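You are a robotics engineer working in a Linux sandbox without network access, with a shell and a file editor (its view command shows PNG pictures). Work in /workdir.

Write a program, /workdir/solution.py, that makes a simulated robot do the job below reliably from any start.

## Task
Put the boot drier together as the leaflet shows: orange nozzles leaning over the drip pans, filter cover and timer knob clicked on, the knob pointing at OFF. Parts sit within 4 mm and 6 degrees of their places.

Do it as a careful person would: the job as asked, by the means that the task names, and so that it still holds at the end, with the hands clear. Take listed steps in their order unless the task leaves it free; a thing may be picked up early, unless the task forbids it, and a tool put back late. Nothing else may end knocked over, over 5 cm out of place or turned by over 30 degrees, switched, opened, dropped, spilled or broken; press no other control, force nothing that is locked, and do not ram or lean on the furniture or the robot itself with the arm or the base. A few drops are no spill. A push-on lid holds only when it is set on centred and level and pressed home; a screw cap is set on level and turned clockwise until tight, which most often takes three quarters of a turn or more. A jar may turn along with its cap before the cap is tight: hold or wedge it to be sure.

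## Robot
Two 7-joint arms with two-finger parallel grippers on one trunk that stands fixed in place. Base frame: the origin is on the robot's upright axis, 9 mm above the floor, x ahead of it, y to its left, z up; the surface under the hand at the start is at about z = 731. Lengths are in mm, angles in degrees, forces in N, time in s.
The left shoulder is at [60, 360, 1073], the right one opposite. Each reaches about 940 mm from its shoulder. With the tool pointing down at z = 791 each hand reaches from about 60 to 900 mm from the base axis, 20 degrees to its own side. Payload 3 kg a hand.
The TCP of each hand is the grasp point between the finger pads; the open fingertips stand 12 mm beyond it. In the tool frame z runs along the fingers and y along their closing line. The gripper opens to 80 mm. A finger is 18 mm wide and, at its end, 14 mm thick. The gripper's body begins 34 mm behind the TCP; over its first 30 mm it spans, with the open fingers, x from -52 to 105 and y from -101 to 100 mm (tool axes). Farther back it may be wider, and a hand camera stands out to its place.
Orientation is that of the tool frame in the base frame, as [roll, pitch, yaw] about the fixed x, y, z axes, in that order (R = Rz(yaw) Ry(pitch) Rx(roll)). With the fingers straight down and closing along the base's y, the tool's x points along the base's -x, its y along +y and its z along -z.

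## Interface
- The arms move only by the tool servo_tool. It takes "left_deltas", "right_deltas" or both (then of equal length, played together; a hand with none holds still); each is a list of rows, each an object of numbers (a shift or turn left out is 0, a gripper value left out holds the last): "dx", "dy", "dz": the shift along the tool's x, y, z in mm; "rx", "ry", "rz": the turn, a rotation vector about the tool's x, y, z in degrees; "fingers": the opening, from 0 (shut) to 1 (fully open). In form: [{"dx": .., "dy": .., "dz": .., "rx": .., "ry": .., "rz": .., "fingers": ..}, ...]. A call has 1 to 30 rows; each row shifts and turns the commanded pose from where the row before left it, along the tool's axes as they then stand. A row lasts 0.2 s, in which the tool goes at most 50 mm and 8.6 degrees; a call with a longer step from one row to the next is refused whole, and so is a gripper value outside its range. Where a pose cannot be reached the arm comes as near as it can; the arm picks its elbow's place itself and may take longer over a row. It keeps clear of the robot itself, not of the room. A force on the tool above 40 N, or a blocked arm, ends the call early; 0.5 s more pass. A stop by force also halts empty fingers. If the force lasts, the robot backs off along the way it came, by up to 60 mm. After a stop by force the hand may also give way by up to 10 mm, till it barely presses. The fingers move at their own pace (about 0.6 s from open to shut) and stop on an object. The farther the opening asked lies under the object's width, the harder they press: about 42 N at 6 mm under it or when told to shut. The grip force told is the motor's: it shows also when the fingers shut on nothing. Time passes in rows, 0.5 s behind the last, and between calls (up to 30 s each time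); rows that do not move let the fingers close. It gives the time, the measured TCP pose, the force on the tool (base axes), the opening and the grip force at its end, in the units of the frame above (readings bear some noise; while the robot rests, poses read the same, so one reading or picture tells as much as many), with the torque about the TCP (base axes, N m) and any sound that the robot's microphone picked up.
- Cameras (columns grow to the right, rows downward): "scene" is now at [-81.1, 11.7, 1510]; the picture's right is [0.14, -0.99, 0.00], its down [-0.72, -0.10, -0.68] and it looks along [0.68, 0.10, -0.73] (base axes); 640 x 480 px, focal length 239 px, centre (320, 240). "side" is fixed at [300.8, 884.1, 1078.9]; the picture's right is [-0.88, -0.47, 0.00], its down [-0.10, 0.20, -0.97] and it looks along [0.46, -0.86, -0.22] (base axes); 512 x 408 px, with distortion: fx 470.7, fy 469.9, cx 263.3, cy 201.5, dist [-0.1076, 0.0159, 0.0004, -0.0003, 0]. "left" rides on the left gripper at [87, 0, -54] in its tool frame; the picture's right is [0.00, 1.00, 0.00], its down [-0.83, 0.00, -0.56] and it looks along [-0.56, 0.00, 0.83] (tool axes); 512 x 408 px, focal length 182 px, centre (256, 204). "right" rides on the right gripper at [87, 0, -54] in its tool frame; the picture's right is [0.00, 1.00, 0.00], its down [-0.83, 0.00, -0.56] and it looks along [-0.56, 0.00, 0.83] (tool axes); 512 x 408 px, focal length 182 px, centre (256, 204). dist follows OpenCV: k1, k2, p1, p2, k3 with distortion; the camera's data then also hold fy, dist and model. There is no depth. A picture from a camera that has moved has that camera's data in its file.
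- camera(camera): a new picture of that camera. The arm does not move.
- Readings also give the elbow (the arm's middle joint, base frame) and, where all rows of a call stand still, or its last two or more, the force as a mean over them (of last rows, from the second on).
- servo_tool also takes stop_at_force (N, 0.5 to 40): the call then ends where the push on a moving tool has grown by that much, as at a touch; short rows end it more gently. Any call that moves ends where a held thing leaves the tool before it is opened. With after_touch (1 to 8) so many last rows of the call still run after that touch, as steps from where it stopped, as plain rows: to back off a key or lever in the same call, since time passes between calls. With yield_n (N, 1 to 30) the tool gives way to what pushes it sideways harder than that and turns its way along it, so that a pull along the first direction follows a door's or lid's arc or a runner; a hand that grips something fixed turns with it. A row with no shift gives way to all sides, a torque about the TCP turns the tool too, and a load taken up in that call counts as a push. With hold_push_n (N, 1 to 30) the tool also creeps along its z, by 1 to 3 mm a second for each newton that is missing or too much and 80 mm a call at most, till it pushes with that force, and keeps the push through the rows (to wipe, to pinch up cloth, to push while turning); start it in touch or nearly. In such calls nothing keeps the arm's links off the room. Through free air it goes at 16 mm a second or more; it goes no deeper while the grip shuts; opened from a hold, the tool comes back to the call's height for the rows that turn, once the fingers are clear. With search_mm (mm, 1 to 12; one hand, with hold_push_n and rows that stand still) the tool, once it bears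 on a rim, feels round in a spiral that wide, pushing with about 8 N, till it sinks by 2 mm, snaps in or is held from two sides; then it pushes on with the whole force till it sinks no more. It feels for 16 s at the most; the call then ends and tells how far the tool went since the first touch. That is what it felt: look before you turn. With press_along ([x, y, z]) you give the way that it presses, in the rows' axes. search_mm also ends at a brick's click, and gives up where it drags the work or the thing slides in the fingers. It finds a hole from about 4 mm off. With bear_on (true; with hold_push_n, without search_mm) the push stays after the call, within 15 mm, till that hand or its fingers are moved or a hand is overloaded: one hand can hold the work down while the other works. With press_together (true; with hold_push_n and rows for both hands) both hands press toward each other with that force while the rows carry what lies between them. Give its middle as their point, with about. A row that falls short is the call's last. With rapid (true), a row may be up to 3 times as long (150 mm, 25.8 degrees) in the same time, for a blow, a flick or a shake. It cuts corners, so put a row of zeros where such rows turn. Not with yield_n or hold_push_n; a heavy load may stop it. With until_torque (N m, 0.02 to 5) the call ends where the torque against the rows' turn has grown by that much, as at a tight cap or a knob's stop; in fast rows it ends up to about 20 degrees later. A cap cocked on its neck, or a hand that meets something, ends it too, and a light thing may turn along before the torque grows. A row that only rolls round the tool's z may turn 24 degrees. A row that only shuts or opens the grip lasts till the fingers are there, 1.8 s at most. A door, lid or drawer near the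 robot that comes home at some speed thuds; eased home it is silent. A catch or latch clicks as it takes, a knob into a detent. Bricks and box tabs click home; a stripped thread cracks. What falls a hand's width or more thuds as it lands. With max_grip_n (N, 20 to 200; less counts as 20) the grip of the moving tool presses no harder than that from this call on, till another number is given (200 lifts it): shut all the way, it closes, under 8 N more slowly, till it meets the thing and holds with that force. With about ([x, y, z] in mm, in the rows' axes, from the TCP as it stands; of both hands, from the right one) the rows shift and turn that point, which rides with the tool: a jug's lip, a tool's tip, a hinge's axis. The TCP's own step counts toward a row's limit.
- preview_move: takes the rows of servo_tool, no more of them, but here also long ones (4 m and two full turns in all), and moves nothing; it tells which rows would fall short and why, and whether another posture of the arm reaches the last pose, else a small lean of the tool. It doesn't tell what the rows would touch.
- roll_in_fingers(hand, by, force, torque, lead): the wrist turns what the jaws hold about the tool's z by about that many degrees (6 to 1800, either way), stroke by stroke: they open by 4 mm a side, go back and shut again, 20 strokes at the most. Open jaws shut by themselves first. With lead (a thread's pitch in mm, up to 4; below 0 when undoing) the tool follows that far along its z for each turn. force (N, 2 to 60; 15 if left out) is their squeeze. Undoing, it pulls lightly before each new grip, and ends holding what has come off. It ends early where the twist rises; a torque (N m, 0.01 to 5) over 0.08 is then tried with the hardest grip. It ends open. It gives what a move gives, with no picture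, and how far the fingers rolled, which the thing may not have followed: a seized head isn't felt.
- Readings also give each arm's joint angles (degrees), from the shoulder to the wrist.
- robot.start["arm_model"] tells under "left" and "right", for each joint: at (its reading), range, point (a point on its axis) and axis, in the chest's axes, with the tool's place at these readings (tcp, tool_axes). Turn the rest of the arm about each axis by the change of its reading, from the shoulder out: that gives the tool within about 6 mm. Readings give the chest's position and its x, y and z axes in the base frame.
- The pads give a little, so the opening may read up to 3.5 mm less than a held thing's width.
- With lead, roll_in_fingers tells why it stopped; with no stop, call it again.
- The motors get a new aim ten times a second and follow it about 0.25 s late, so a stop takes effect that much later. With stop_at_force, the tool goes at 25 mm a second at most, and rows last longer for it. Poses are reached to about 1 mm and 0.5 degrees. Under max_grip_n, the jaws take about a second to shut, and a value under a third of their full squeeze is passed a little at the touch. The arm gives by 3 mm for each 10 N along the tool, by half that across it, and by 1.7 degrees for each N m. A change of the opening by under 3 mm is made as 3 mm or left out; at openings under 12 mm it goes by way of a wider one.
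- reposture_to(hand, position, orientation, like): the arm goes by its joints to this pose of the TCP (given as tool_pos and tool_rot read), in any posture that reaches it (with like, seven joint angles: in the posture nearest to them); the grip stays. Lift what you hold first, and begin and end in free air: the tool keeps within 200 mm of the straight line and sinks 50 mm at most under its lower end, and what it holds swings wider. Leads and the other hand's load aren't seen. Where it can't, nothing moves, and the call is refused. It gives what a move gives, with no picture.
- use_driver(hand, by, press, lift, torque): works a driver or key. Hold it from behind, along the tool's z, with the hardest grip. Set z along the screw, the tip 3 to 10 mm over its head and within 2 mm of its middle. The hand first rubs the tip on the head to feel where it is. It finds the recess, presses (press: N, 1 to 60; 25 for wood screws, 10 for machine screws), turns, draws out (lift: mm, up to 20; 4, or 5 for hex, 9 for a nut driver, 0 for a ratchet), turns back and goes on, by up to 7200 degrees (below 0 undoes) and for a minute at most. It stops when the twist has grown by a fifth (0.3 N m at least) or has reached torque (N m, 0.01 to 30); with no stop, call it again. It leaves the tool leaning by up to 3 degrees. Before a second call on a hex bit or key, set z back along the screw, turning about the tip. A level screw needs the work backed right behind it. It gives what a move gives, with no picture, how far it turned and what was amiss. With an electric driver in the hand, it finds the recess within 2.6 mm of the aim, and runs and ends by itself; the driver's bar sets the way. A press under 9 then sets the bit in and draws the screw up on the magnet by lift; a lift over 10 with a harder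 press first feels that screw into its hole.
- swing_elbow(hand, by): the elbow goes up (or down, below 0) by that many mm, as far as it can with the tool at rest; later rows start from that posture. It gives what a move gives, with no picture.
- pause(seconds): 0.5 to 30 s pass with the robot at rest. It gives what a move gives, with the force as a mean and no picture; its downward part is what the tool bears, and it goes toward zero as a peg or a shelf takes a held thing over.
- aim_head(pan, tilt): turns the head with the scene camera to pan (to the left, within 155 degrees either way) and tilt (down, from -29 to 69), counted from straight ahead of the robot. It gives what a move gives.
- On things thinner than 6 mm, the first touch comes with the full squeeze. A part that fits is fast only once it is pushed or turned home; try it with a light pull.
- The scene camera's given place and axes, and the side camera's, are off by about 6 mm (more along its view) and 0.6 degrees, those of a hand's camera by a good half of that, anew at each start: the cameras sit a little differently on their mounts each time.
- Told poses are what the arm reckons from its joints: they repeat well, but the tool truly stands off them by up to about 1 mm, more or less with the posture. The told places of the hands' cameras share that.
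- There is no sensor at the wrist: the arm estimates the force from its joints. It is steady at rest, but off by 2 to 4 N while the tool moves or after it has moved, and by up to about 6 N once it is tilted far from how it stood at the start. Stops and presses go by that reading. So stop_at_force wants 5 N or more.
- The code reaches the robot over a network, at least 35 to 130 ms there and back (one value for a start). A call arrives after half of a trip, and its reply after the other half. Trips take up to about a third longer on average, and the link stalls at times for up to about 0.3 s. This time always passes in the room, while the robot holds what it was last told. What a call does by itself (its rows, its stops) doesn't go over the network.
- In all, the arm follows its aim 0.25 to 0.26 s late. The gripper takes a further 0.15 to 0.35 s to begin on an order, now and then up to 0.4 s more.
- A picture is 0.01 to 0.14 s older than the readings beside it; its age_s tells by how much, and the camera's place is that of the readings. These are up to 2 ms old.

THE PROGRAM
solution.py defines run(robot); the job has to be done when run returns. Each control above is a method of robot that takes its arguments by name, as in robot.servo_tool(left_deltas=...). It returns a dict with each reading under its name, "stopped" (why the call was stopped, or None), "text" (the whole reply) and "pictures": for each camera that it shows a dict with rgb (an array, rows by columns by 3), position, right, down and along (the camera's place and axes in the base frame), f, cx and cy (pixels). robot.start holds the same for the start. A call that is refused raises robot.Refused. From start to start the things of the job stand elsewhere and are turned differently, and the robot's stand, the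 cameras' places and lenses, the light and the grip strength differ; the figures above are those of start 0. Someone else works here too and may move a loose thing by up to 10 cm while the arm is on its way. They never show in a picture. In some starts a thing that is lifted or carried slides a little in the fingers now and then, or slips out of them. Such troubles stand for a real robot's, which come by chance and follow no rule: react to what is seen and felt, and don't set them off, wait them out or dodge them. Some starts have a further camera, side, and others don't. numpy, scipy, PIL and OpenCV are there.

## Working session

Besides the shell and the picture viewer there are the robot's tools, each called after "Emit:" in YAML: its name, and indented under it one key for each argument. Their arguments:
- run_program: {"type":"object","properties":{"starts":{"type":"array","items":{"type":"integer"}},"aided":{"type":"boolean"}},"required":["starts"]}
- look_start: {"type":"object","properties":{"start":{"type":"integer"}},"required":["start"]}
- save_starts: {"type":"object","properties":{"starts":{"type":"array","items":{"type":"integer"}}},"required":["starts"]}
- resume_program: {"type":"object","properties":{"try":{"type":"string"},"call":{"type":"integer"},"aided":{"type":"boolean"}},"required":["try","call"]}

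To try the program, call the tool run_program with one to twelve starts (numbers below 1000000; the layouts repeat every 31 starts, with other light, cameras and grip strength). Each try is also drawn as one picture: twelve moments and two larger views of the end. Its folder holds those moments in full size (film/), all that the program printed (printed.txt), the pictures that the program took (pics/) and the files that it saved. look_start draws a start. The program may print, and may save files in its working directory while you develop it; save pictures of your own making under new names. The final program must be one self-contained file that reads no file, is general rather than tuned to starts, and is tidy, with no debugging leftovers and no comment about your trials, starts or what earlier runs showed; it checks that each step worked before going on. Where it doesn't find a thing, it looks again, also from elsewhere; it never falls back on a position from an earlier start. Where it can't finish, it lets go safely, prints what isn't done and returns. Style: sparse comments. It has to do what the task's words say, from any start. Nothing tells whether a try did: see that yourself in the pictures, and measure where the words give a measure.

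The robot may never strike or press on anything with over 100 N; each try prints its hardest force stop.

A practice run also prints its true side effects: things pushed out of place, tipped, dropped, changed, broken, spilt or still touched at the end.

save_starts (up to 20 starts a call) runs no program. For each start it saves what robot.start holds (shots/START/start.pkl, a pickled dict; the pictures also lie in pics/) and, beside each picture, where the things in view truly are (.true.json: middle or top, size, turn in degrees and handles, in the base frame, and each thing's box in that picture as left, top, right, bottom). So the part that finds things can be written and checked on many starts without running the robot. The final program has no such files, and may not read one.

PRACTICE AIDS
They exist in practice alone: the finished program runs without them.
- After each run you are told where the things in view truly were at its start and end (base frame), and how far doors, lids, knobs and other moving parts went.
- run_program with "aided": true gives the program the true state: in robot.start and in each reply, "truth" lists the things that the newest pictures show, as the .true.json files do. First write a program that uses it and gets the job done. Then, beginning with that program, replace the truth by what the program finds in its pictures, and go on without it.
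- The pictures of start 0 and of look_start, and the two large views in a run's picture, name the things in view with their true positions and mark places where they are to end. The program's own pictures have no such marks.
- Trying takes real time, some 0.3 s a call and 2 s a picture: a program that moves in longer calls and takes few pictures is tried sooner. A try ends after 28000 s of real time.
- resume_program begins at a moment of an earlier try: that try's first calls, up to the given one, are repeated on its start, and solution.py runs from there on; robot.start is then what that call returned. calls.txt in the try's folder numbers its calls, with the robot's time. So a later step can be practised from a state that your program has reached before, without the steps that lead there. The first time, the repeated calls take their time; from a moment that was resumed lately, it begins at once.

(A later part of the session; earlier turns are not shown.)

```bash
cd /workdir && cat src/00* src/10_geometry.py src/20_shapes.py
```

```text
"""Assembles the boot drier: finds the parts by fitting their shapes to the hand cameras'
pictures, then picks, places and checks them in the leaflet's order."""
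import functools
import itertools

import cv2
import numpy as np
from scipy import ndimage
from scipy.spatial import ConvexHull
from scipy.spatial.transform import Rotation

X, Y, Z = np.eye(3)
HANDS = ("left", "right")


# ---------------------------------------------------------------- geometry

def pose(rot=np.eye(3), at=(0, 0, 0)):
    out = np.eye(4)
    out[:3, :3], out[:3, 3] = rot, at
    return out


def shift(by):
    return pose(at=by)


def turn(vector, about=(0, 0, 0)):
    """A turn by a rotation vector in degrees about a point."""
    rot = cv2.Rodrigues(np.radians(np.asarray(vector, float)))[0]
    return pose(rot, about - rot @ about)


def turn_of(frame):
    return Rotation.from_matrix(frame[:3, :3]).as_rotvec(degrees=True)


def inv(frame):
    return pose(frame[:3, :3].T, -frame[:3, :3].T @ frame[:3, 3])


def apply(frame, points):
    return np.asarray(points) @ frame[:3, :3].T + frame[:3, 3]


def norm(vectors):
    return np.linalg.norm(vectors, axis=-1)


def dot(a, b):
    return (a * b).sum(-1)


def unit(vectors):
    return vectors / np.maximum(norm(vectors)[..., None], 1e-9)


def angle(a, b):
    return np.degrees(np.arccos(np.clip(unit(a) @ unit(b), -1, 1)))


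def heading(vector):
    return np.degrees(np.arctan2(vector[1], vector[0]))


def wrap(degrees):
    return (degrees + 180) % 360 - 180


def first(pair):
    return pair[0]


def oblong(width, depth, radius=0.0, at=(0, 0)):
    """Outline of a rectangle with rounded corners."""
    arc = np.radians([0, 30, 60, 90] if radius else [45])
    corner = np.c_[width / 2 - radius * (1 - np.cos(arc)), depth / 2 - radius * (1 - np.sin(arc))]
    return np.vstack([corner * sign for sign in itertools.product((1, -1), repeat=2)]) + at


def disc(diameter, at=(0, 0)):
    arc = np.radians(np.arange(0, 360, 12))
    return np.c_[np.cos(arc), np.sin(arc)] * diameter / 2 + at


def prism(outline, *heights):
    return np.vstack([np.c_[outline, np.full(len(outline), z)] for z in heights])


def block(xs, ys, zs):
    return np.array(list(itertools.product(xs, ys, zs)), float)


class Convex:
    """A convex hull: its planes, and sample points along its edges."""

    def __init__(self, points):
        hull = ConvexHull(points)
        self.corners = points[hull.vertices]
        self.planes = np.unique(hull.equations.round(5), axis=0)
        rows = []
        for i, k in itertools.product(range(len(hull.simplices)), range(3)):
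            j = hull.neighbors[i, k]
            one, other = hull.equations[[i, j], :3]
            if i < j and one @ other < 0.99999:
                a, b = points[np.delete(hull.simplices[i], k)]
                count = max(1, round(norm(b - a) / 2))
                rows += [[a + (b - a) * (m + 0.5) / count, (b - a) / count, one, other] for m in range(count)]
        self.edges = np.array(rows)

    def span(self, origin, rays):
        slope = rays @ self.planes[:, :3].T + 1e-12
        reach = -(self.planes[:, :3] @ origin + self.planes[:, 3]) / slope
        return np.where(slope < 0, reach, 0).max(1), np.where(slope > 0, reach, np.inf).min(1)

    def distance(self, points):
        return (points @ self.planes[:, :3].T + self.planes[:, 3]).max(1)


class Solid:
    """A painted convex piece, perhaps hollow. Only the edges of crisp pieces are measured."""

    def __init__(self, paint, points, hollow=None, crisp=True, bevel=1.3):
        self.paint, self.crisp = paint, crisp
        self.outer = Convex(points)
        self.inner = None if hollow is None else Convex(hollow)
        self.centre = (points.min(0) + points.max(0)) / 2
        self.radius = norm(points - self.centre).max()
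        self.edges = self.outer.edges
        if self.inner:
            rim = self.inner.edges[self.outer.distance(self.inner.edges[:, 0]) > -0.01].copy()
            rim[:, 2:, :2] *= -1
            self.edges = np.concatenate([self.edges, rim])
        outward = unit(self.edges[:, 2] + self.edges[:, 3])
        cosine = np.maximum((outward * self.edges[:, 2]).sum(1, keepdims=True), 0.6)
        self.edges[:, 0] -= outward * bevel * (1 / cosine - 1)

    def hit(self, origin, rays):
        near, far = self.outer.span(origin, rays)
        if self.inner:
            enter, leave = self.inner.span(origin, rays)
            near = np.where((enter < near + 0.01) & (leave > near), leave + 0.01, near)
        return np.where(near < far, near, np.inf)


class Shape:
    """A rigid thing made of solids, in its own frame."""

    def __init__(self, solids):
        self.solids = solids
        self.corners = np.vstack([s.outer.corners for s in solids])
        self.low, self.high = self.corners.min(0), self.corners.max(0)
        self.centre = (self.low + self.high) / 2
        self.radius = norm(self.corners - self.centre).max()
        crisp = [s for s in solids if s.crisp]
        self.edges = np.concatenate([s.edges for s in crisp] or [np.zeros((0, 4, 3))])
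        self.edge_paint = np.array([s.paint for s in crisp for _ in s.edges], int)

    def skin(self):
        """Points just inside and just outside the surface."""
        thick = 3 + self.radius / 15
        points = np.random.default_rng(0).uniform(self.low - 2 * thick, self.high + 2 * thick, (8000, 3))
        depth = np.min([s.outer.distance(points) for s in self.solids], axis=0) / thick
        return points[(depth > -1.3) & (depth < -0.2)][:150], points[(depth > 0.2) & (depth < 1.3)][:150]

    def cast(self, origin, rays):
        """Distance and paint at which each ray meets the shape."""
        depth, paint = np.full(len(rays), np.inf), np.zeros(len(rays), int)
        for solid in self.solids:
            which = passing(solid.centre - origin, solid.radius, rays)
            if len(which):
                found = solid.hit(origin, rays[which])
                nearer = found < depth[which]
                depth[which[nearer]], paint[which[nearer]] = found[nearer], solid.paint
        return depth, paint


def passing(centre, radius, rays):
    """Indices of the rays from the origin that pass through a ball."""
    beyond = centre @ centre - radius ** 2
    return np.flatnonzero(rays @ centre > (np.sqrt(beyond) if beyond > 0 else -np.inf))


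# ---------------------------------------------------------------- the kit and the hand

TABLE, DARK, GREY, WHITE, ORANGE, BLUE, BROWN, VAGUE, HIDDEN = range(9)
DECK = 52.3
BOOT_PORTS, GLOVE_PORTS = [(-110, 48), (110, 48)], [(-38, 54), (38, 54)]
PAN_BEDS = [(-105, -38), (105, -38)]
FILTER_BED, CEDAR_CUP, SPINDLE = (-30, -42), (0, 8), (40, -46)


def stripes(paint, size, places, height):
    return [Solid(paint, prism(oblong(*size, 0, at), height, height + 0.2), bevel=0) for at in places]


def sleeve(outside, inside, *heights, paint=DARK):
    return Solid(paint, prism(outside, *heights), prism(inside, *heights), crisp=paint != VAGUE)


def horn(radius=2.3):
    rings = [(16.3, 19.9, 39), (17.3, -20, 40), (13.7, -24.7, 87.1), (13.7, -40, 87.1), (14.4, -45.6, 82.2)]
    return np.array([[side * (x - radius + radius * np.cos(up)), y + radius * np.sin(up) * np.cos(around),
                      z + radius * np.sin(up) * np.sin(around)] for x, y, z in rings for side in (-1, 1)
                     for up in np.radians([20, 55, 90]) for around in np.radians(np.arange(0, 360, 30))])


UNIT = Shape(
    [Solid(GREY, np.vstack([prism(oblong(282, 164, 5.5), 0), prism(oblong(283.8, 163.8, 5.5), DECK - 3.3),
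                            prism(oblong(277.2, 157.2, 5.5), DECK)])),
     sleeve(oblong(57.6, 37.7, 4, FILTER_BED), oblong(49.3, 29.7, 0, FILTER_BED), DECK, DECK + 10.2),
     sleeve(disc(33.9, CEDAR_CUP), disc(25, CEDAR_CUP), DECK, DECK + 10.5),
     Solid(VAGUE, prism(disc(6, SPINDLE), DECK, DECK + 10), crisp=False)]
    + [Solid(DARK, prism(oblong(27.7, 37.7, 0, at), DECK, DECK + 17.3)) for at in BOOT_PORTS]
    + [Solid(DARK, prism(oblong(23.7, 19.7, 0, at), DECK, DECK + 15.3)) for at in GLOVE_PORTS]
    + [sleeve(oblong(63, 73, 5, at), oblong(55, 65, 2, at), DECK, DECK + 5, paint=VAGUE) for at in PAN_BEDS])
FILTER = Shape([Solid(WHITE, prism(oblong(50, 30), 0, 22))])
COVER = Shape([sleeve(oblong(64, 44, 4.3), oblong(59, 39), 0, 26), Solid(DARK, prism(oblong(64, 44), 26, 28))]
              + stripes(GREY, (2.25, 32), [(x, 0) for x in range(-24, 25, 6)], 28))
KNOB = Shape([Solid(ORANGE, prism(disc(30), 0, 20))] + stripes(WHITE, (2.5, 10.8), [(0, 7.4)], 20))
CEDAR = Shape([Solid(BROWN, prism(disc(26), 0, 26))])
PAN = Shape([Solid(DARK, prism(oblong(54, 64, 5.1), 0, 18))])
GLOVE_DUCT = Shape([Solid(DARK, prism(oblong(30, 26, 4), 0, 55))])
BOOT_DUCT = Shape([Solid(DARK, prism(oblong(34, 44, 4), 0, 95))])
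BLADE = [(15.8, 26.8), (25, 47.4), (23.15, 76), (20.5, 84), (15, 89.1), (8, 91.2)]
PADDLE = Shape([Solid(BLUE, prism(oblong(23.7, 20), 0, 16)), Solid(BLUE, prism(oblong(30, 26), 16, 26.8)),
                Solid(BLUE, np.vstack([block((-x, x), (-8.3, 8.3), [z]) for x, z in BLADE]))])
NOZZLE = Shape([Solid(ORANGE, prism(oblong(27.8, 38), 0, 18)), Solid(ORANGE, prism(oblong(34, 44), 18, 41)),
                Solid(ORANGE, horn())] + stripes(DARK, (18.5, 2.4), [(0, -27.6), (0, -31.9), (0, -36.3)], 89.4))
LEAFLET = Shape([Solid(WHITE, np.vstack([block((-210, 210), (-96, -90), [0]), block((-210, 210), (54, 60), [264])])),
                 Solid(WHITE, block((-210, 210), (-93, 96), (0, 3))),
                 Solid(VAGUE, np.vstack([block((-195, 195), (-90, 92), [3]), block((-195, 195), [58], [260])]),
                       crisp=False)])

FINGER = Shape([Solid(DARK, np.vstack([block((-9.75, 9.75), (1.5, 8.85), [-4.9]),
                                       block((-8.7, 8.7), (1.5, 9.25), [9.75])]), bevel=0)]
               + [Solid(paint, np.vstack(pieces), crisp=False) for paint, *pieces in [
                   (VAGUE, block((-10, 10), (-2, 1.5), (-5.2, 10))),
                   (GREY, block((-8.7, 8.7), (9, 12.5), (-4.8, 9.6))),
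                   (GREY, block((-9.5, 9.5), (8.85, 14), [-4.9]), block((-10, 10), (18, 26), [-21])),
                   (VAGUE, block((-10, 10), (12.5, 15.5), (10, -5)), block((-11, 11), [28], [-21])),
                   (VAGUE, block((-11.5, 11.5), (9, 28), (-36, -21)))]])
PALM = Shape([Solid(VAGUE, block((-21, 21), (-105, 105), (-100, -33)), crisp=False)])

cat: 'src/00*': No such file or directory
```

```bash
cd /workdir && cat src/30_fit.py src/35_seek.py
```

```text
# ---------------------------------------------------------------- fitting shapes to pictures

TABLE_RGB = np.array([170, 160, 110], np.float32)
FREE = 50.0
ON_TABLE = (FREE, FREE, 0.4, 0.1, 0.1, FREE)


def contrast_table():
    """For each paint against each other, the colour weights that are larger on the first."""
    table = np.zeros((VAGUE + 1, VAGUE + 1, 3))
    light, warm, cool = np.ones(3), np.array([1, -1.2, -0.5]), np.array([-1.2, -0.5, 1])
    pairs = {(TABLE, DARK): light, (GREY, DARK): light, (WHITE, DARK): light,
             (ORANGE, DARK): (1, 0, -0.6), (BROWN, DARK): (1, 0, -0.5), (BLUE, DARK): (-0.8, 0, 1),
             (GREY, TABLE): (-0.5, -0.25, 1), (WHITE, TABLE): (-0.35, -0.2, 1),
             (ORANGE, BLUE): (1, 0, -1), (BROWN, BLUE): (1, 0, -1)}
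    for ground in (TABLE, GREY, WHITE):
        pairs.update({(ORANGE, ground): warm, (BROWN, ground): warm, (BLUE, ground): cool})
    for (a, b), weights in pairs.items():
        table[a, b] = unit(np.array(weights, float))
        table[b, a] = -table[a, b]
    return table


CONTRAST = contrast_table()


class Body:
    """A shape at a pose: in the base frame, or in the frame of the hand or body that carries it."""

    def __init__(self, shape, frame, parent=None):
        self.shape, self.frame, self.parent = shape, frame, parent

    @property
    def world(self):
        return self.parent.frame @ self.frame if self.parent else self.frame

    @property
    def centre(self):
        return apply(self.world, self.shape.centre)

    def attach(self, parent):
        self.frame, self.parent = inv(parent.frame) @ self.world if parent else self.world, parent


class Mount:
    """A camera's pose on its hand, and how many pixels bright areas bleed into dark ones in its pictures."""

    def __init__(self, frame):
        self.frame, self.bleed = frame, 0.54


class View:
    """A hand camera's picture, with the tool's pose and the fingers as they stood."""

    def __init__(self, hand, picture):
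        self.hand, self.frame, self.mount = hand, hand.frame, hand.mount
        self.focal, self.middle = picture["f"], np.array([picture["cx"], picture["cy"]]) - 0.5
        self.rgb = balanced(picture["rgb"])
        side = shift(Y * hand.opening / 2)
        self.fingers = [Body(FINGER, side, hand), Body(FINGER, turn(180 * Z) @ side, hand)]
        self.gripper = self.fingers + [Body(PALM, pose(), hand)]

    @property
    def camera(self):
        return self.frame @ self.mount.frame

    def seen(self, body):
        """The body's pose in the camera's frame."""
        return inv(self.mount.frame) @ body.frame if body.parent is self.hand else inv(self.camera) @ body.world

    def pixels(self, points):
        return self.middle + self.focal * points[..., :2] / np.maximum(points[..., 2:], 1.0)

    def rays(self, pixels):
        return unit(np.c_[(pixels - self.middle) / self.focal, np.ones(len(pixels))])

    def within(self, pixels, margin=3):
        return ((pixels > margin) & (pixels < np.array(self.rgb.shape[1::-1]) - 1 - margin)).all(-1)

    def cast(self, pixels, bodies):
        """Distance and paint that the bodies and the gripper should show at the pixels."""
        rays = self.rays(pixels)
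        depth, paint = np.full(len(rays), np.inf), np.full(len(rays), TABLE)
        for body in bodies + self.gripper:
            seen = self.seen(body)
            which = passing(apply(seen, body.shape.centre), body.shape.radius, rays)
            if len(which):
                found, colour = body.shape.cast(inv(seen)[:3, 3], rays[which] @ seen[:3, :3])
                nearer = found < depth[which]
                depth[which[nearer]], paint[which[nearer]] = found[nearer], colour[nearer]
        return depth, paint

    def paints(self):
        """Each pixel's paint, judged by its colour."""
        rgb = cv2.GaussianBlur(self.rgb, (3, 3), 0.6)
        red, green, blue = np.log(rgb + 8).transpose(2, 0, 1)
        warm, cool, light = red - green, blue - green, rgb.max(2)
        coarse = np.mgrid[2:rgb.shape[0]:4, 2:rgb.shape[1]:4]
        hidden = np.isfinite(self.cast(coarse.reshape(2, -1).T[:, ::-1], [])[0]).reshape(coarse.shape[1:])
        rules = {HIDDEN: ndimage.binary_dilation(hidden, border_value=1).repeat(4, 0).repeat(4, 1),
                 ORANGE: (warm > 0.28) & (cool < -0.52), BROWN: (warm > 0.15) & (cool < -0.22),
                 BLUE: (warm < -0.2) & (cool > 0.1), TABLE: (warm > -0.02) & (cool < -0.21) & (light > 55),
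                 DARK: light < 80, GREY: abs(warm) < 0.11}
        return np.select(list(rules.values()), list(rules), VAGUE).astype(np.uint8)

    def paint_at(self, points):
        column, row = self.pixels(apply(inv(self.camera), points)).round().astype(int).T
        return self.paints[row.clip(0, len(self.paints) - 1), column.clip(0, len(self.paints[0]) - 1)]

    def outline(self, body):
        """The body's contours: points in its frame, their pixels, outward normals, paints and lengths."""
        seen, edges = self.seen(body), body.shape.edges
        sight = edges[:, 0] - inv(seen)[:3, 3]
        which = np.flatnonzero((sight * edges[:, 2]).sum(1) * (sight * edges[:, 3]).sum(1) < 0)
        points, steps, one, other = edges[which].transpose(1, 0, 2) @ seen[:3, :3].T
        points = points + seen[:3, 3]
        pixels = self.pixels(points)
        along = self.pixels(points + steps) - pixels
        normals = unit(along)[:, ::-1] * (1, -1)
        normals *= np.sign(((self.pixels(points + 0.1 * (one + other)) - pixels) * normals).sum(1))[:, None]
        keep = self.within(pixels) & (points[:, 2] > 20)
        return (edges[which[keep], 0], pixels[keep], normals[keep], body.shape.edge_paint[which[keep]],
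                norm(along[keep]))


def balanced(rgb):
    """The picture scaled so that the table has its usual colour."""
    rgb = rgb.astype(np.float32)
    some = rgb[:300:4, ::4].reshape(-1, 3)
    red, green, blue = some.T
    wood = (green > 70) & (blue < 0.93 * green) & (blue > 0.4 * green) & (abs(red / (green + 1) - 1.05) < 0.17)
    return rgb * (TABLE_RGB / np.median(some[wood], axis=0)) if wood.sum() > 200 else rgb


def sample(image, pixels):
    pixels = pixels.astype(np.float32)
    return cv2.remap(image, pixels[..., 0], pixels[..., 1], cv2.INTER_LINEAR, borderMode=cv2.BORDER_REPLICATE)


class Trace:
    """Where a picture shows a body's visible contours, sought within some pixels of where they should be."""

    def __init__(self, view, body, scene, reach):
        self.view, self.body = view, body
        points, pixels, normals, paint, length = view.outline(body)
        probes = pixels + np.array([0, -0.7, 1.0, 2.2])[:, None, None] * normals
        depth, shown = (a.reshape(4, -1) for a in view.cast(probes.reshape(-1, 2), scene))
        weights = CONTRAST[paint, shown[2]]
        keep = ((depth[0] > norm(apply(view.seen(body), points)) - 2) & (shown[1] == paint)
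                & (shown[2] == shown[3]) & weights.any(1))
        self.points, self.normals, self.length = points[keep], normals[keep], length[keep]
        self.found, self.weight, self.darker = pixels[keep], np.zeros(keep.sum()), np.zeros(keep.sum())
        if keep.any():
            self.seek(weights[keep], reach)

    def seek(self, weights, reach):
        steps = np.arange(-reach - 1.25, reach + 1.3, 0.5)
        line = self.found[:, None] + steps[:, None] * self.normals[:, None]
        aside = (self.normals[:, ::-1] * (1, -1))[:, None]
        colours = sum(sample(self.view.rgb, line + k * aside) for k in (-1, 0, 1)) / 3
        level = (colours * weights[:, None]).sum(2)
        fall, steps = level[:, :-3] - level[:, 3:], steps[:-3] + 0.75
        inner = fall[:, 1:-1]
        peaks = np.where((inner >= fall[:, :-2]) & (inner > fall[:, 2:]), np.maximum(inner, 0), 0)
        best = (peaks * np.exp(-0.5 * (steps[1:-1] / reach) ** 2)).argmax(1)
        rows = np.arange(len(best))
        before, peak, after = (fall[rows, best + k] for k in range(3))
        fine = np.clip(0.25 * (after - before) / np.maximum(2 * peak - before - after, 1e-3), -0.5, 0.5)
        self.found = self.found + (steps[best + 1] + fine)[:, None] * self.normals
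        inside, outside = (sample(self.view.rgb, (self.found + k * self.normals)[None])[0] for k in (-1.5, 1.5))
        share = (inside - outside) * weights
        darker = (share * (outside - inside) / (outside + inside + 1)).sum(1) / np.maximum(share.sum(1), 5)
        self.darker = np.clip(darker, -1, 1)
        self.found += self.view.mount.bleed * self.darker[:, None] * self.normals
        self.weight = np.clip((peaks[rows, best] - 5) / 15, 0, 1) * self.length

    def misfit(self):
        """Each point's miss in pixels, its place in the base frame, and the miss's gradient there."""
        view, camera = self.view, self.view.camera
        points = apply(view.seen(self.body), self.points)
        miss = ((view.pixels(points) - self.found) * self.normals).sum(1)
        depth = np.maximum(points[:, 2:], 1.0)
        slope = np.c_[self.normals, -(self.normals * points[:, :2] / depth).sum(1)] * view.focal / depth
        return miss, apply(camera, points), slope @ camera[:3, :3].T


class Unknown:
    """Lets a thing's frame shift and turn about a pivot, as far as the spreads (mm, degrees) make likely."""

    def __init__(self, thing, spread, pivot=None):
        self.thing, self.start, self.spread = thing, thing.frame, np.array(spread, float)
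        self.pivot = thing.frame[:3, 3] if pivot is None else np.array(pivot, float)
        self.change = np.zeros(6)

    def step(self, by):
        self.change += by
        self.thing.frame = shift(self.change[:3]) @ turn(self.change[3:], self.pivot) @ self.start

    def jacobian(self, trace, points, slope):
        view, body = trace.view, trace.body
        held = body.parent is view.hand
        if self.thing is body:
            sign, parent = 1, view.frame if held else body.world @ inv(body.frame)
        elif self.thing is body.parent:
            sign, parent = 1, pose()
        elif self.thing is view.mount:
            sign, parent = -1, view.frame
        elif self.thing is view and not held:
            sign, parent = -1, pose()
        else:
            return None
        arm = points - apply(parent, self.pivot + self.change[:3])
        return sign * np.c_[slope @ parent[:3, :3], np.radians(np.cross(arm, slope) @ parent[:3, :3])]


def fit(views, bodies, unknowns, scene, reaches=(6, 3, 2)):
    """Moves the unknowns till the bodies' contours lie on the pictures' edges. Returns the last traces."""
    prior = np.concatenate([u.spread for u in unknowns]) ** -2
    for reach in reaches:
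        traces = [Trace(view, body, scene, reach) for view in views
                  for body in bodies + (view.fingers if any(u.thing is view.mount for u in unknowns) else [])]
        for width in (0.6 * reach, 0.35 * reach, 0.2 * reach):
            normal = np.diag(prior)
            pull = -prior * np.concatenate([u.change for u in unknowns])
            for trace in traces:
                miss, points, slope = trace.misfit()
                blocks = {i: u.jacobian(trace, points, slope) for i, u in enumerate(unknowns)}
                used = [i for i in blocks if blocks[i] is not None]
                if used and len(miss):
                    columns = np.concatenate([np.arange(6) + 6 * i for i in used])
                    jacobian = np.hstack([blocks[i] for i in used])
                    weighted = jacobian.T * (trace.weight / (1 + (miss / width) ** 2))
                    normal[np.ix_(columns, columns)] += weighted @ jacobian
                    pull[columns] -= weighted @ miss
            for unknown, by in zip(unknowns, np.linalg.solve(normal, pull).reshape(-1, 6)):
                unknown.step(by)
    return traces


def support(traces, body):
    """The share of the body's visible contour that lies on edges, and that contour's length in pixels."""
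    mine = [t for t in traces if t.body is body]
    total = sum(t.length.sum() for t in mine)
    good = sum(np.minimum(3 * t.weight, t.length) @ np.exp(-(t.misfit()[0] / 1.1) ** 2) for t in mine)
    return good / max(total, 1.0), total


def find_fingers(views):
    """Finds where a camera really sits on its hand from the fingertips in its pictures."""
    view, mount = views[0], views[0].mount
    light = np.median([v.rgb.mean(2) for v in views], axis=0)
    moves = block(*[np.arange(-15, 15.1, 1.25)] * 3)
    score = 0
    for finger in view.fingers:
        trace = Trace(view, finger, [], 1)
        pixels = view.pixels(apply(view.seen(finger), trace.points) - moves[:, None])
        score += (sample(light, pixels + 2 * trace.normals) - 2 * sample(light, pixels - 2 * trace.normals)).sum(1)
    mount.frame = mount.frame @ shift(moves[score.argmax()])
    fit(views, [], [Unknown(mount, (2, 2, 2, 0.1, 0.1, 0.1))], [], (4, 2))


def find_mark(views, knob):
    """Turns the knob's frame to where the pictures show its white line."""
    spins = np.arange(0, 360, 3)
    spokes = np.array([apply(turn(spin * Z), block([0], range(5, 12), [20])) for spin in spins])
    score = np.zeros(len(spins))
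    for view in views:
        colours = sample(view.rgb, view.pixels(apply(view.seen(knob), spokes)))
        pale = colours[..., 2] / (colours[..., 0] + 10)
        if np.percentile(pale, 70) < 0.45:
            score += np.median(pale, axis=1)
    knob.frame = knob.frame @ turn(spins[ndimage.gaussian_filter1d(score, 2, mode="wrap").argmax()] * Z)


class Volume:
    """The paints that some pictures show at the nodes of a grid in space."""
    LIKE = {UNIT: {GREY: 1, DARK: 0.6}, LEAFLET: {GREY: 1, DARK: 0.5}, FILTER: {GREY: 1, DARK: 0.2},
            COVER: {DARK: 1, GREY: 0.8}, KNOB: {ORANGE: 1, BROWN: 0.3}, NOZZLE: {ORANGE: 1, BROWN: 0.3},
            PADDLE: {BLUE: 1}, CEDAR: {BROWN: 1, ORANGE: 0.1}}

    def __init__(self, views, low, high, pitch):
        self.low, self.pitch = np.array(low, float), pitch
        self.size = tuple(np.ceil((high - self.low) / pitch).astype(int))
        self.nodes = nodes = self.low + pitch * np.indices(self.size).reshape(3, -1).T
        self.counts = np.zeros((len(nodes), HIDDEN + 1), np.uint8)
        for view in views:
            self.counts[np.arange(len(nodes)), view.paint_at(nodes)] += 1
        self.seen = np.maximum(len(views) - self.counts[:, HIDDEN], min(len(views), 3)).astype(np.float32)

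    def clear(self, bodies):
        taken = distances(self.nodes, bodies, 3) < 3
        self.counts[taken] = 0
        self.counts[taken, TABLE] = self.seen[taken]

    def table_top(self):
        """Places in the grid's lowest layer that lie well within the table's edges."""
        wood = ndimage.binary_opening((self.counts[:, TABLE] > 0.6 * self.seen).reshape(self.size)[..., 0], iterations=3)
        inner = ndimage.distance_transform_edt(np.pad(ndimage.binary_fill_holes(wood), 1))[1:-1, 1:-1] * self.pitch > 80
        return self.nodes.reshape(*self.size, 3)[::5, ::5, 0, :2][inner[::5, ::5]]

    def votes(self, shape, against):
        weights = {TABLE: -against, **self.LIKE.get(shape, {DARK: 1})}
        votes = sum(self.counts[:, paint] * np.float32(w) for paint, w in weights.items()) / self.seen
        return votes.clip(-against / 3, 1).reshape(self.size)

    def footprint(self, shape):
        """The pose, up to a half turn, at which a big thing's foot fits the grid's lowest layer best."""
        margin = int(shape.radius / self.pitch) + 4
        votes = np.pad(self.votes(shape, 2)[..., 0], margin)
        nodes = self.pitch * block(*[np.arange(-margin, margin + 1)] * 2, [0])
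        found = []
        for spin in range(-180, 0, 3):
            out = (abs(apply(turn(-spin * Z), nodes)) - shape.high)[:, :2].max(1).reshape(2 * margin + 1, -1)
            inside, around = np.where(out < -15, 0.3, out < 0), (out > 0) & (out < 15)
            scores = cv2.matchTemplate(votes, np.float32(inside / inside.sum() - around / around.sum()), cv2.TM_CCORR)
            cell = np.unravel_index(scores.argmax(), scores.shape)
            found.append((scores[cell], shift(self.low + self.pitch * np.r_[cell, 0]) @ turn(spin * Z)))
        return max(found, key=first)[1]

    def proposals(self, shape, stances, count):
        """The poses, among all shifts and spins of the stances, at which the colours fit the shape best."""
        margin = int(shape.radius * 1.3 / self.pitch) + 2
        votes = np.pad(self.votes(shape, 0.7), ((margin, margin), (margin, margin), (0, margin)))
        strides, found = np.array(votes.strides) // votes.itemsize, []
        for stance in stances:
            height = apply(stance, shape.centre)[2]
            cells = np.argwhere(votes[:, :, round((height - self.low[2]) / self.pitch)] > 0.3)
            if not len(cells):
                continue
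            frames = [turn(spin * Z) @ stance for spin in range(0, 360, 15)]
            frames = [shift(-apply(f, shape.centre) * (1, 1, 0)) @ f for f in frames]
            scores = np.zeros((len(cells), len(frames)))
            for (i, frame), (sign, points) in itertools.product(enumerate(frames), zip((1, -1), shape.skin)):
                steps = ((apply(frame, points) - self.low * Z) / self.pitch).round().astype(int)
                steps = steps[steps[:, 2] >= 0] @ strides
                scores[:, i] += sign * votes.ravel()[(cells @ strides[:2])[:, None] + steps].mean(1)
            places = np.c_[self.low[:2] + (cells - margin) * self.pitch, np.zeros(len(cells))]
            for _ in range(count):
                cell, i = np.unravel_index(scores.argmax(), scores.shape)
                found.append((scores[cell, i], shift(places[cell]) @ frames[i]))
                scores[norm(places - places[cell]) < 0.7 * shape.radius] = 0
        return [(score, frame) for score, frame in sorted(found, key=first, reverse=True) if score > 0.25]
```

```bash
cd /workdir && cat src/40_arm.py src/45_kinds.py src/50_bench.py src/60_plan.py
```

```text
# ---------------------------------------------------------------- the arms

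DOWN = turn(180 * Y)
CAMERA = shift((87, 0, -54)) @ turn(90 * Z) @ turn(-34.22 * X)
OPEN = 80.0
ROLL_MIDDLE, ROLL_HALF = -45, 164


def pointing(at, spin=0.0, pitch=0.0):
    """A tool pose: straight down with the camera toward the robot, then pitched ahead and spun."""
    return shift(at) @ turn(spin * Z) @ turn(-pitch * Y) @ DOWN


class Hand:
    def __init__(self, robot, name):
        self.robot, self.name, self.side = robot, name, 1 if name == "left" else -1
        self.shoulder = np.add(robot.start["chest position"], (60, 360 * self.side, 0))
        self.reply, self.offset = robot.start, pose()
        self.mount = Mount(CAMERA)
        self.rest = pointing((420, 600 * self.side, self.shoulder[2]))

    def read(self, what):
        return np.array(self.reply[f"{self.name}_{what}"])

    @property
    def told(self):
        return pose(Rotation.from_euler("xyz", self.read("tool_rot"), degrees=True).as_matrix(), self.read("tool_pos"))

    @property
    def frame(self):
        return self.told @ self.offset

    @property
    def opening(self):
        return float(self.read("width"))

    def posture(self, frames):
        """For many tool poses, elbow up: the wrists, forearm directions, reach to spare and last joint's angles."""
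        along = frames[:, :3, 2]
        flange = frames[:, :3, 3] - 207 * along - self.shoulder
        forearm = unit(flange * (1, 1, 0))
        for _ in range(4):
            out = unit(forearm - along * dot(forearm, along)[:, None])
            wrist = flange - 88 * out
            span = norm(wrist)
            bend = np.arccos(np.clip((span ** 2 + 392.8 ** 2 - 326.6 ** 2) / (2 * 392.8 * span), -1, 1))
            slope = np.maximum(np.arcsin(wrist[:, 2] / span) - bend - 0.21, -1.0)[:, None]
            forearm = unit(wrist * (1, 1, 0)) * np.cos(slope) + Z * np.sin(slope)
        roll = self.side * np.degrees(np.arctan2(-dot(out, frames[:, :3, 1]), -dot(out, frames[:, :3, 0])))
        return wrist + self.shoulder, forearm, 719 - span, wrap(roll - ROLL_MIDDLE) + ROLL_MIDDLE

    def coordinates(self, frame):
        """Place, lean and spin of a pose, the spin counted as the last joint can follow it."""
        lean = unit(np.cross(-Z, frame[:3, 2])) * angle(-Z, frame[:3, 2])
        rough = heading(frame[:3, 3] - self.shoulder) + self.side * self.posture(frame[None])[3][0]
        return np.r_[frame[:3, 3], lean, rough + wrap(heading(-(turn(-lean) @ frame)[:3, 0]) - rough)]

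    def path(self, *frames, step=40.0):
        """The poses of the rows that lead from the first frame through the others."""
        rows = []
        for start, end in zip(frames, frames[1:]):
            a, b = self.coordinates(start), self.coordinates(end)
            count = int(np.ceil(max(norm((b - a)[:3]) / step, (norm((b - a)[3:6]) + abs(b - a)[6]) / 8, 1)))
            rows += [shift(c[:3]) @ turn(c[3:6]) @ turn(c[6] * Z) @ DOWN for c in np.linspace(a, b, count + 1)[1:]]
        return rows

    def deltas(self, poses):
        steps = [inv(a) @ b for a, b in zip([self.frame] + poses, poses)]
        return [dict(zip(("dx", "dy", "dz", "rx", "ry", "rz"), np.r_[s[:3, 3], turn_of(s)].tolist())) for s in steps]

    def send(self, rows, **options):
        """Plays the rows; False if something stopped them."""
        for first in range(0, len(rows), 30):
            self.reply = self.robot.servo_tool(**{self.name + "_deltas": rows[first:first + 30]}, **options)
            if self.reply["stopped"]:
                return False
        return True

    def go(self, *frames, step=40.0, **options):
        return self.send(self.deltas(self.path(self.frame, *frames, step=step)), **options)

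    def grip(self, opening, **options):
        self.send([{"fingers": min(opening, OPEN) / OPEN}], **options)

    def look(self):
        self.reply = self.robot.pause(seconds=0.5)
        picture = self.robot.camera(camera=self.name)["pictures"][self.name]
        axes = Rotation.from_matrix(np.c_[picture["right"], picture["down"], picture["along"]]).as_matrix()
        self.offset = inv(self.told) @ pose(axes, picture["position"]) @ inv(CAMERA)
        return View(self, picture)


# ---------------------------------------------------------------- the leaflet's steps

class Kind:
    """A sort of part: its seats on the unit, how deep it goes in there, and the ways to hold it."""

    def __init__(self, name, shape, places, height, depth, grips, twins=2, clicks=False, base=None, doubts=(0,)):
        self.name, self.shape, self.depth, self.clicks, self.base = name, shape, depth, clicks, base
        self.doubts = doubts
        self.seats = [shift((*at, DECK + height)) for at in places]
        self.twins = np.array([turn(360 / twins * i * Z) for i in range(twins)])
        holds = [(pointing(at, spin, pitch) @ shift(-back * Z), width, dislike + back / 3 + (back / 6) ** 2)
                 for spin, width, at, dislike in grips for pitch in range(-90, 91, 15) for back in range(0, 13, 3)]
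        self.grasps, self.widths, self.dislikes = map(np.array, zip(*holds))


def across(width, depth, height):
    return [(0, depth, (0, 0, height), 0), (90, width, (0, 0, height), 0)]


KINDS = [
    Kind("air filter", FILTER, [FILTER_BED], 0, 10, across(50, 30, 22)),
    Kind("filter cover", COVER, [FILTER_BED], 0, 22, across(64, 44, 19), clicks=True),
    Kind("timer knob", KNOB, [SPINDLE], 0, 10, [(spin, 30, (0, 0, 16), 0) for spin in range(0, 360, 15)],
         twins=1, clicks=True),
    Kind("cedar block", CEDAR, [CEDAR_CUP], 0, 10, [(0, 26, (0, 0, 23), 0)], twins=24),
    Kind("drip pan", PAN, PAN_BEDS, 0, 5, across(54, 64, 17), doubts=(0, 90)),
    Kind("glove duct", GLOVE_DUCT, GLOVE_PORTS, 0, 16, across(30, 26, 42), doubts=(0, 45, 90, 135)),
    Kind("glove paddle", PADDLE, GLOVE_PORTS, 39, 16, [(0, 16.6, (0, 0, 74), 0), (90, 48, (0, 0, 69), 1)],
         base=GLOVE_DUCT),
    Kind("boot duct", BOOT_DUCT, BOOT_PORTS, 0, 18, across(34, 44, 81), doubts=(0, 45, 90, 135)),
    Kind("boot nozzle", NOZZLE, BOOT_PORTS, 77, 18, [(spin, 31, (0, -22, 69), 0) for spin in (90, 270)],
         twins=1, base=BOOT_DUCT, doubts=(0, -20, 20))]


class Part(Body):
    def __init__(self, kind, frame, parent=None):
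        super().__init__(kind.shape, frame, parent)
        self.kind, self.seat = kind, None


# ---------------------------------------------------------------- what stands on the table

FACES = unit(np.array([face for face in block((-1, 0, 1), (-1, 0, 1), (0, 1)) if face.any()]))


def distances(points, bodies, reach):
    """How far points are from the bodies and from all that lies under them, up to the reach."""
    out = np.zeros(len(points)) + reach
    for body in bodies:
        world = body.world
        corners = apply(world, body.shape.corners)
        near = np.flatnonzero(points[:, 2] - out < corners[:, 2].max())
        beside = np.maximum(corners.min(0)[:2] - points[near, :2], points[near, :2] - corners.max(0)[:2])
        near = near[np.maximum(*beside.T) < out[near]]
        faces = apply(turn(heading(world[:3, abs(world[2, :3]).argmin()]) * Z), FACES)
        extent = faces @ points[near].T
        for solid in body.shape.solids if len(near) else []:
            limits = (apply(world, solid.outer.corners) @ faces.T).max(0)
            out[near] = np.minimum(out[near], (extent - limits[:, None]).max(0))
    return out


class Bench:
    """The table, the unit, the leaflet and the parts, as far as pictures have shown them."""

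    def __init__(self, height):
        self.height, self.unit, self.leaflet, self.parts, self.ground = height, None, None, [], None

    @property
    def bodies(self):
        return [body for body in (self.unit, self.leaflet) if body] + self.parts

    def missing(self):
        return [kind for kind in KINDS for _ in kind.seats[sum(p.kind is kind for p in self.parts):]]

    def survey(self, views):
        mounts = list({view.mount: 0 for view in views})
        for mount in mounts:
            find_fingers([view for view in views if view.mount is mount])
        floor = Volume(views, (200, -800, self.height + 10), (1300, 950, self.height + 11), 4)
        self.unit = self.best_fit(views, Body(UNIT, shift(-10 * Z) @ floor.footprint(UNIT)), (0, 180),
                                  (FREE, FREE, 15, 0.1, 0.1, FREE), (8, 5, 3, 2))[1]
        self.height = self.unit.frame[2, 3]
        floor.clear([self.unit])
        self.leaflet = Body(LEAFLET, floor.footprint(LEAFLET))
        self.leaflet.frame[2, 3] = self.height
        fit(views, [self.leaflet], [Unknown(self.leaflet, ON_TABLE)], self.bodies, (6, 3))
        self.ground = floor.table_top()
        for _ in range(2):
            self.seek(views, (250, -650), (1050, 800))
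            things = [self.unit] + self.parts
            unknowns = [Unknown(mount, (2, 2, 2, 0.4, 0.4, 0.4)) for mount in mounts]
            unknowns += [Unknown(thing, (FREE, FREE, 3, 0.05, 0.05, FREE)) for thing in things]
            fit(views, things, unknowns, self.bodies, (3, 2))
            self.height = np.median([thing.frame[2, 3] for thing in things])
            for thing in things:
                thing.frame[2, 3] = self.height
        for part in self.parts:
            if part.shape is KNOB:
                find_mark(views, part)

    def best_fit(self, views, body, spins, spread=ON_TABLE, reaches=(4, 2)):
        """Fits the body from each of the spins; gives the best share of contour found, and the body so posed."""
        start, centre, found = body.frame, body.centre, []
        for spin in spins:
            body.frame = turn(spin * Z, centre) @ start
            traces = fit(views, [body], [Unknown(body, spread)], list({*self.bodies, body}), reaches)
            found.append((support(traces, body)[0], body.frame))
        share, body.frame = max(found, key=first)
        return share, body

    def seek(self, views, low, high):
        """Looks for the missing parts in a stretch of the table."""
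        if not self.missing():
            return
        volume = Volume(views, (*low, self.height + 2), (*high, self.height + 105), 4)
        volume.clear(self.bodies)
        found = []
        for kind in dict.fromkeys(self.missing()):
            for score, frame in volume.proposals(kind.shape, [shift(self.height * Z)], 6):
                share, part = self.best_fit(views, Part(kind, frame), kind.doubts)
                found.append((share * score, part))
        for merit, part in sorted(found, key=first, reverse=True):
            inside = distances(apply(part.frame, part.shape.skin[0]), self.bodies, 1) < 0
            if merit > 0.3 and part.kind in self.missing() and inside.mean() < 0.15:
                self.parts.append(part)


# ---------------------------------------------------------------- choosing grasps and ways

ROOMY = 14.0


def shell(xs, ys, zs, spacing):
    """Points on the faces of a box."""
    points = block(*[np.linspace(a, b, int(np.ceil((b - a) / spacing)) + 1) for a, b in (xs, ys, zs)])
    return points[((points == points.min(0)) | (points == points.max(0))).any(1)]


def finger_points():
    points = shell((-9, 9), (0, 14), (-34, 12), 5)
    up = np.clip((-5 - points[:, 2]) / 15, 0, 1)
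    return points * np.c_[1 + 0.17 * up, 1 + 0.86 * up, np.ones(len(up))]


def gripper_points():
    palm = shell((-20, 20), (-102, 102), (-104, -34), 10)
    palm[:, 0] *= 1 + (-34 - palm[:, 2]) / 110
    return np.vstack([palm[palm[:, 2] > -100], shell((-53, -20), (-16, 16), (-80, -42), 9),
                      shell((76, 112), (-14, 14), (-84, -46), 9), np.linspace((30, 0, -85), (80, 0, -66), 7)])


FINGER_POINTS, GRIPPER_POINTS = finger_points(), gripper_points()
WRIST_BALLS = np.array([(0, 0, -z) for z in range(125, 250, 25)] + [(0, y, -130) for y in (-55, 55)])


def spread(frames, points):
    return points @ frames[:, :3, :3].transpose(0, 2, 1) + frames[:, None, :3, 3]


def clearances(hand, tools, openings, bodies, floor, enough=ROOMY):
    """For each tool pose, the least gap between arm and things. Gaps at the fingers, well known, count double."""
    wrist, forearm, _, _ = hand.posture(tools)
    aside = unit(np.cross(forearm, tools[:, :3, 2]))
    arm = np.stack([wrist - back * forearm + by * aside for back in range(0, 300, 60) for by in (-70, 0, 70)], 1)
    finger = FINGER_POINTS + (np.zeros(len(tools)) + openings)[:, None, None] / 2 * Y
    gaps = np.full(len(tools), enough)
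    for points, radius, scale in [(spread(tools, np.hstack([finger, finger * (1, -1, 1)])), 0, 2),
                                  (spread(tools, GRIPPER_POINTS), 2, 1), (spread(tools, WRIST_BALLS), 50, 1),
                                  (arm, 62, 1)]:
        away = distances(points.reshape(-1, 3), bodies, radius + enough).reshape(points.shape[:2])
        gaps = np.minimum(gaps, scale * (np.minimum(away, points[..., 2] - floor).min(1) - radius))
    return gaps


def ramp(value, bad, good):
    return np.where(value < bad, np.inf, 10 * np.clip((good - value) / (good - bad), 0, 1) ** 2)


def reach_costs(hand, tools):
    _, _, spare, roll = hand.posture(tools)
    spare = np.minimum(spare, hand.posture(shift(60 * Z) @ tools)[2] + 3)
    lean = np.degrees(np.arccos(np.clip(-tools[:, 2, 2], -1, 1)))
    cost = (ramp(spare, 4, 35) + ramp(ROLL_HALF - abs(roll - ROLL_MIDDLE), 10, 30) + (lean / 20) ** 2
            + ramp(hand.side * tools[:, 1, 3], -300, 50) / 2)
    return np.where((lean < 65) & (abs(tools[:, 2, 1]) < 0.15), cost, np.inf)


def loose_opening(width):
    return np.minimum(width + 12, OPEN)


def grasp_costs(hand, kind, frame, bodies, floor):
    """How awkward each of a kind's grasps is on a part at that pose, by twin and grasp."""
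    tools = (frame @ kind.twins[:, None] @ kind.grasps).reshape(-1, 4, 4)
    cost = reach_costs(hand, tools)
    able = np.isfinite(cost)
    openings = np.tile(loose_opening(kind.widths), len(kind.twins))[able]
    cost[able] += ramp(clearances(hand, tools[able], openings, bodies + [Body(kind.shape, frame)], floor), 2, ROOMY)
    sight = unit((tools @ CAMERA)[:, :3, 3] - frame[:3, 3])
    cost += ramp(norm(sight[:, :2]), -0.5, 0.6)
    return cost.reshape(len(kind.twins), -1) + kind.dislikes / 2
```

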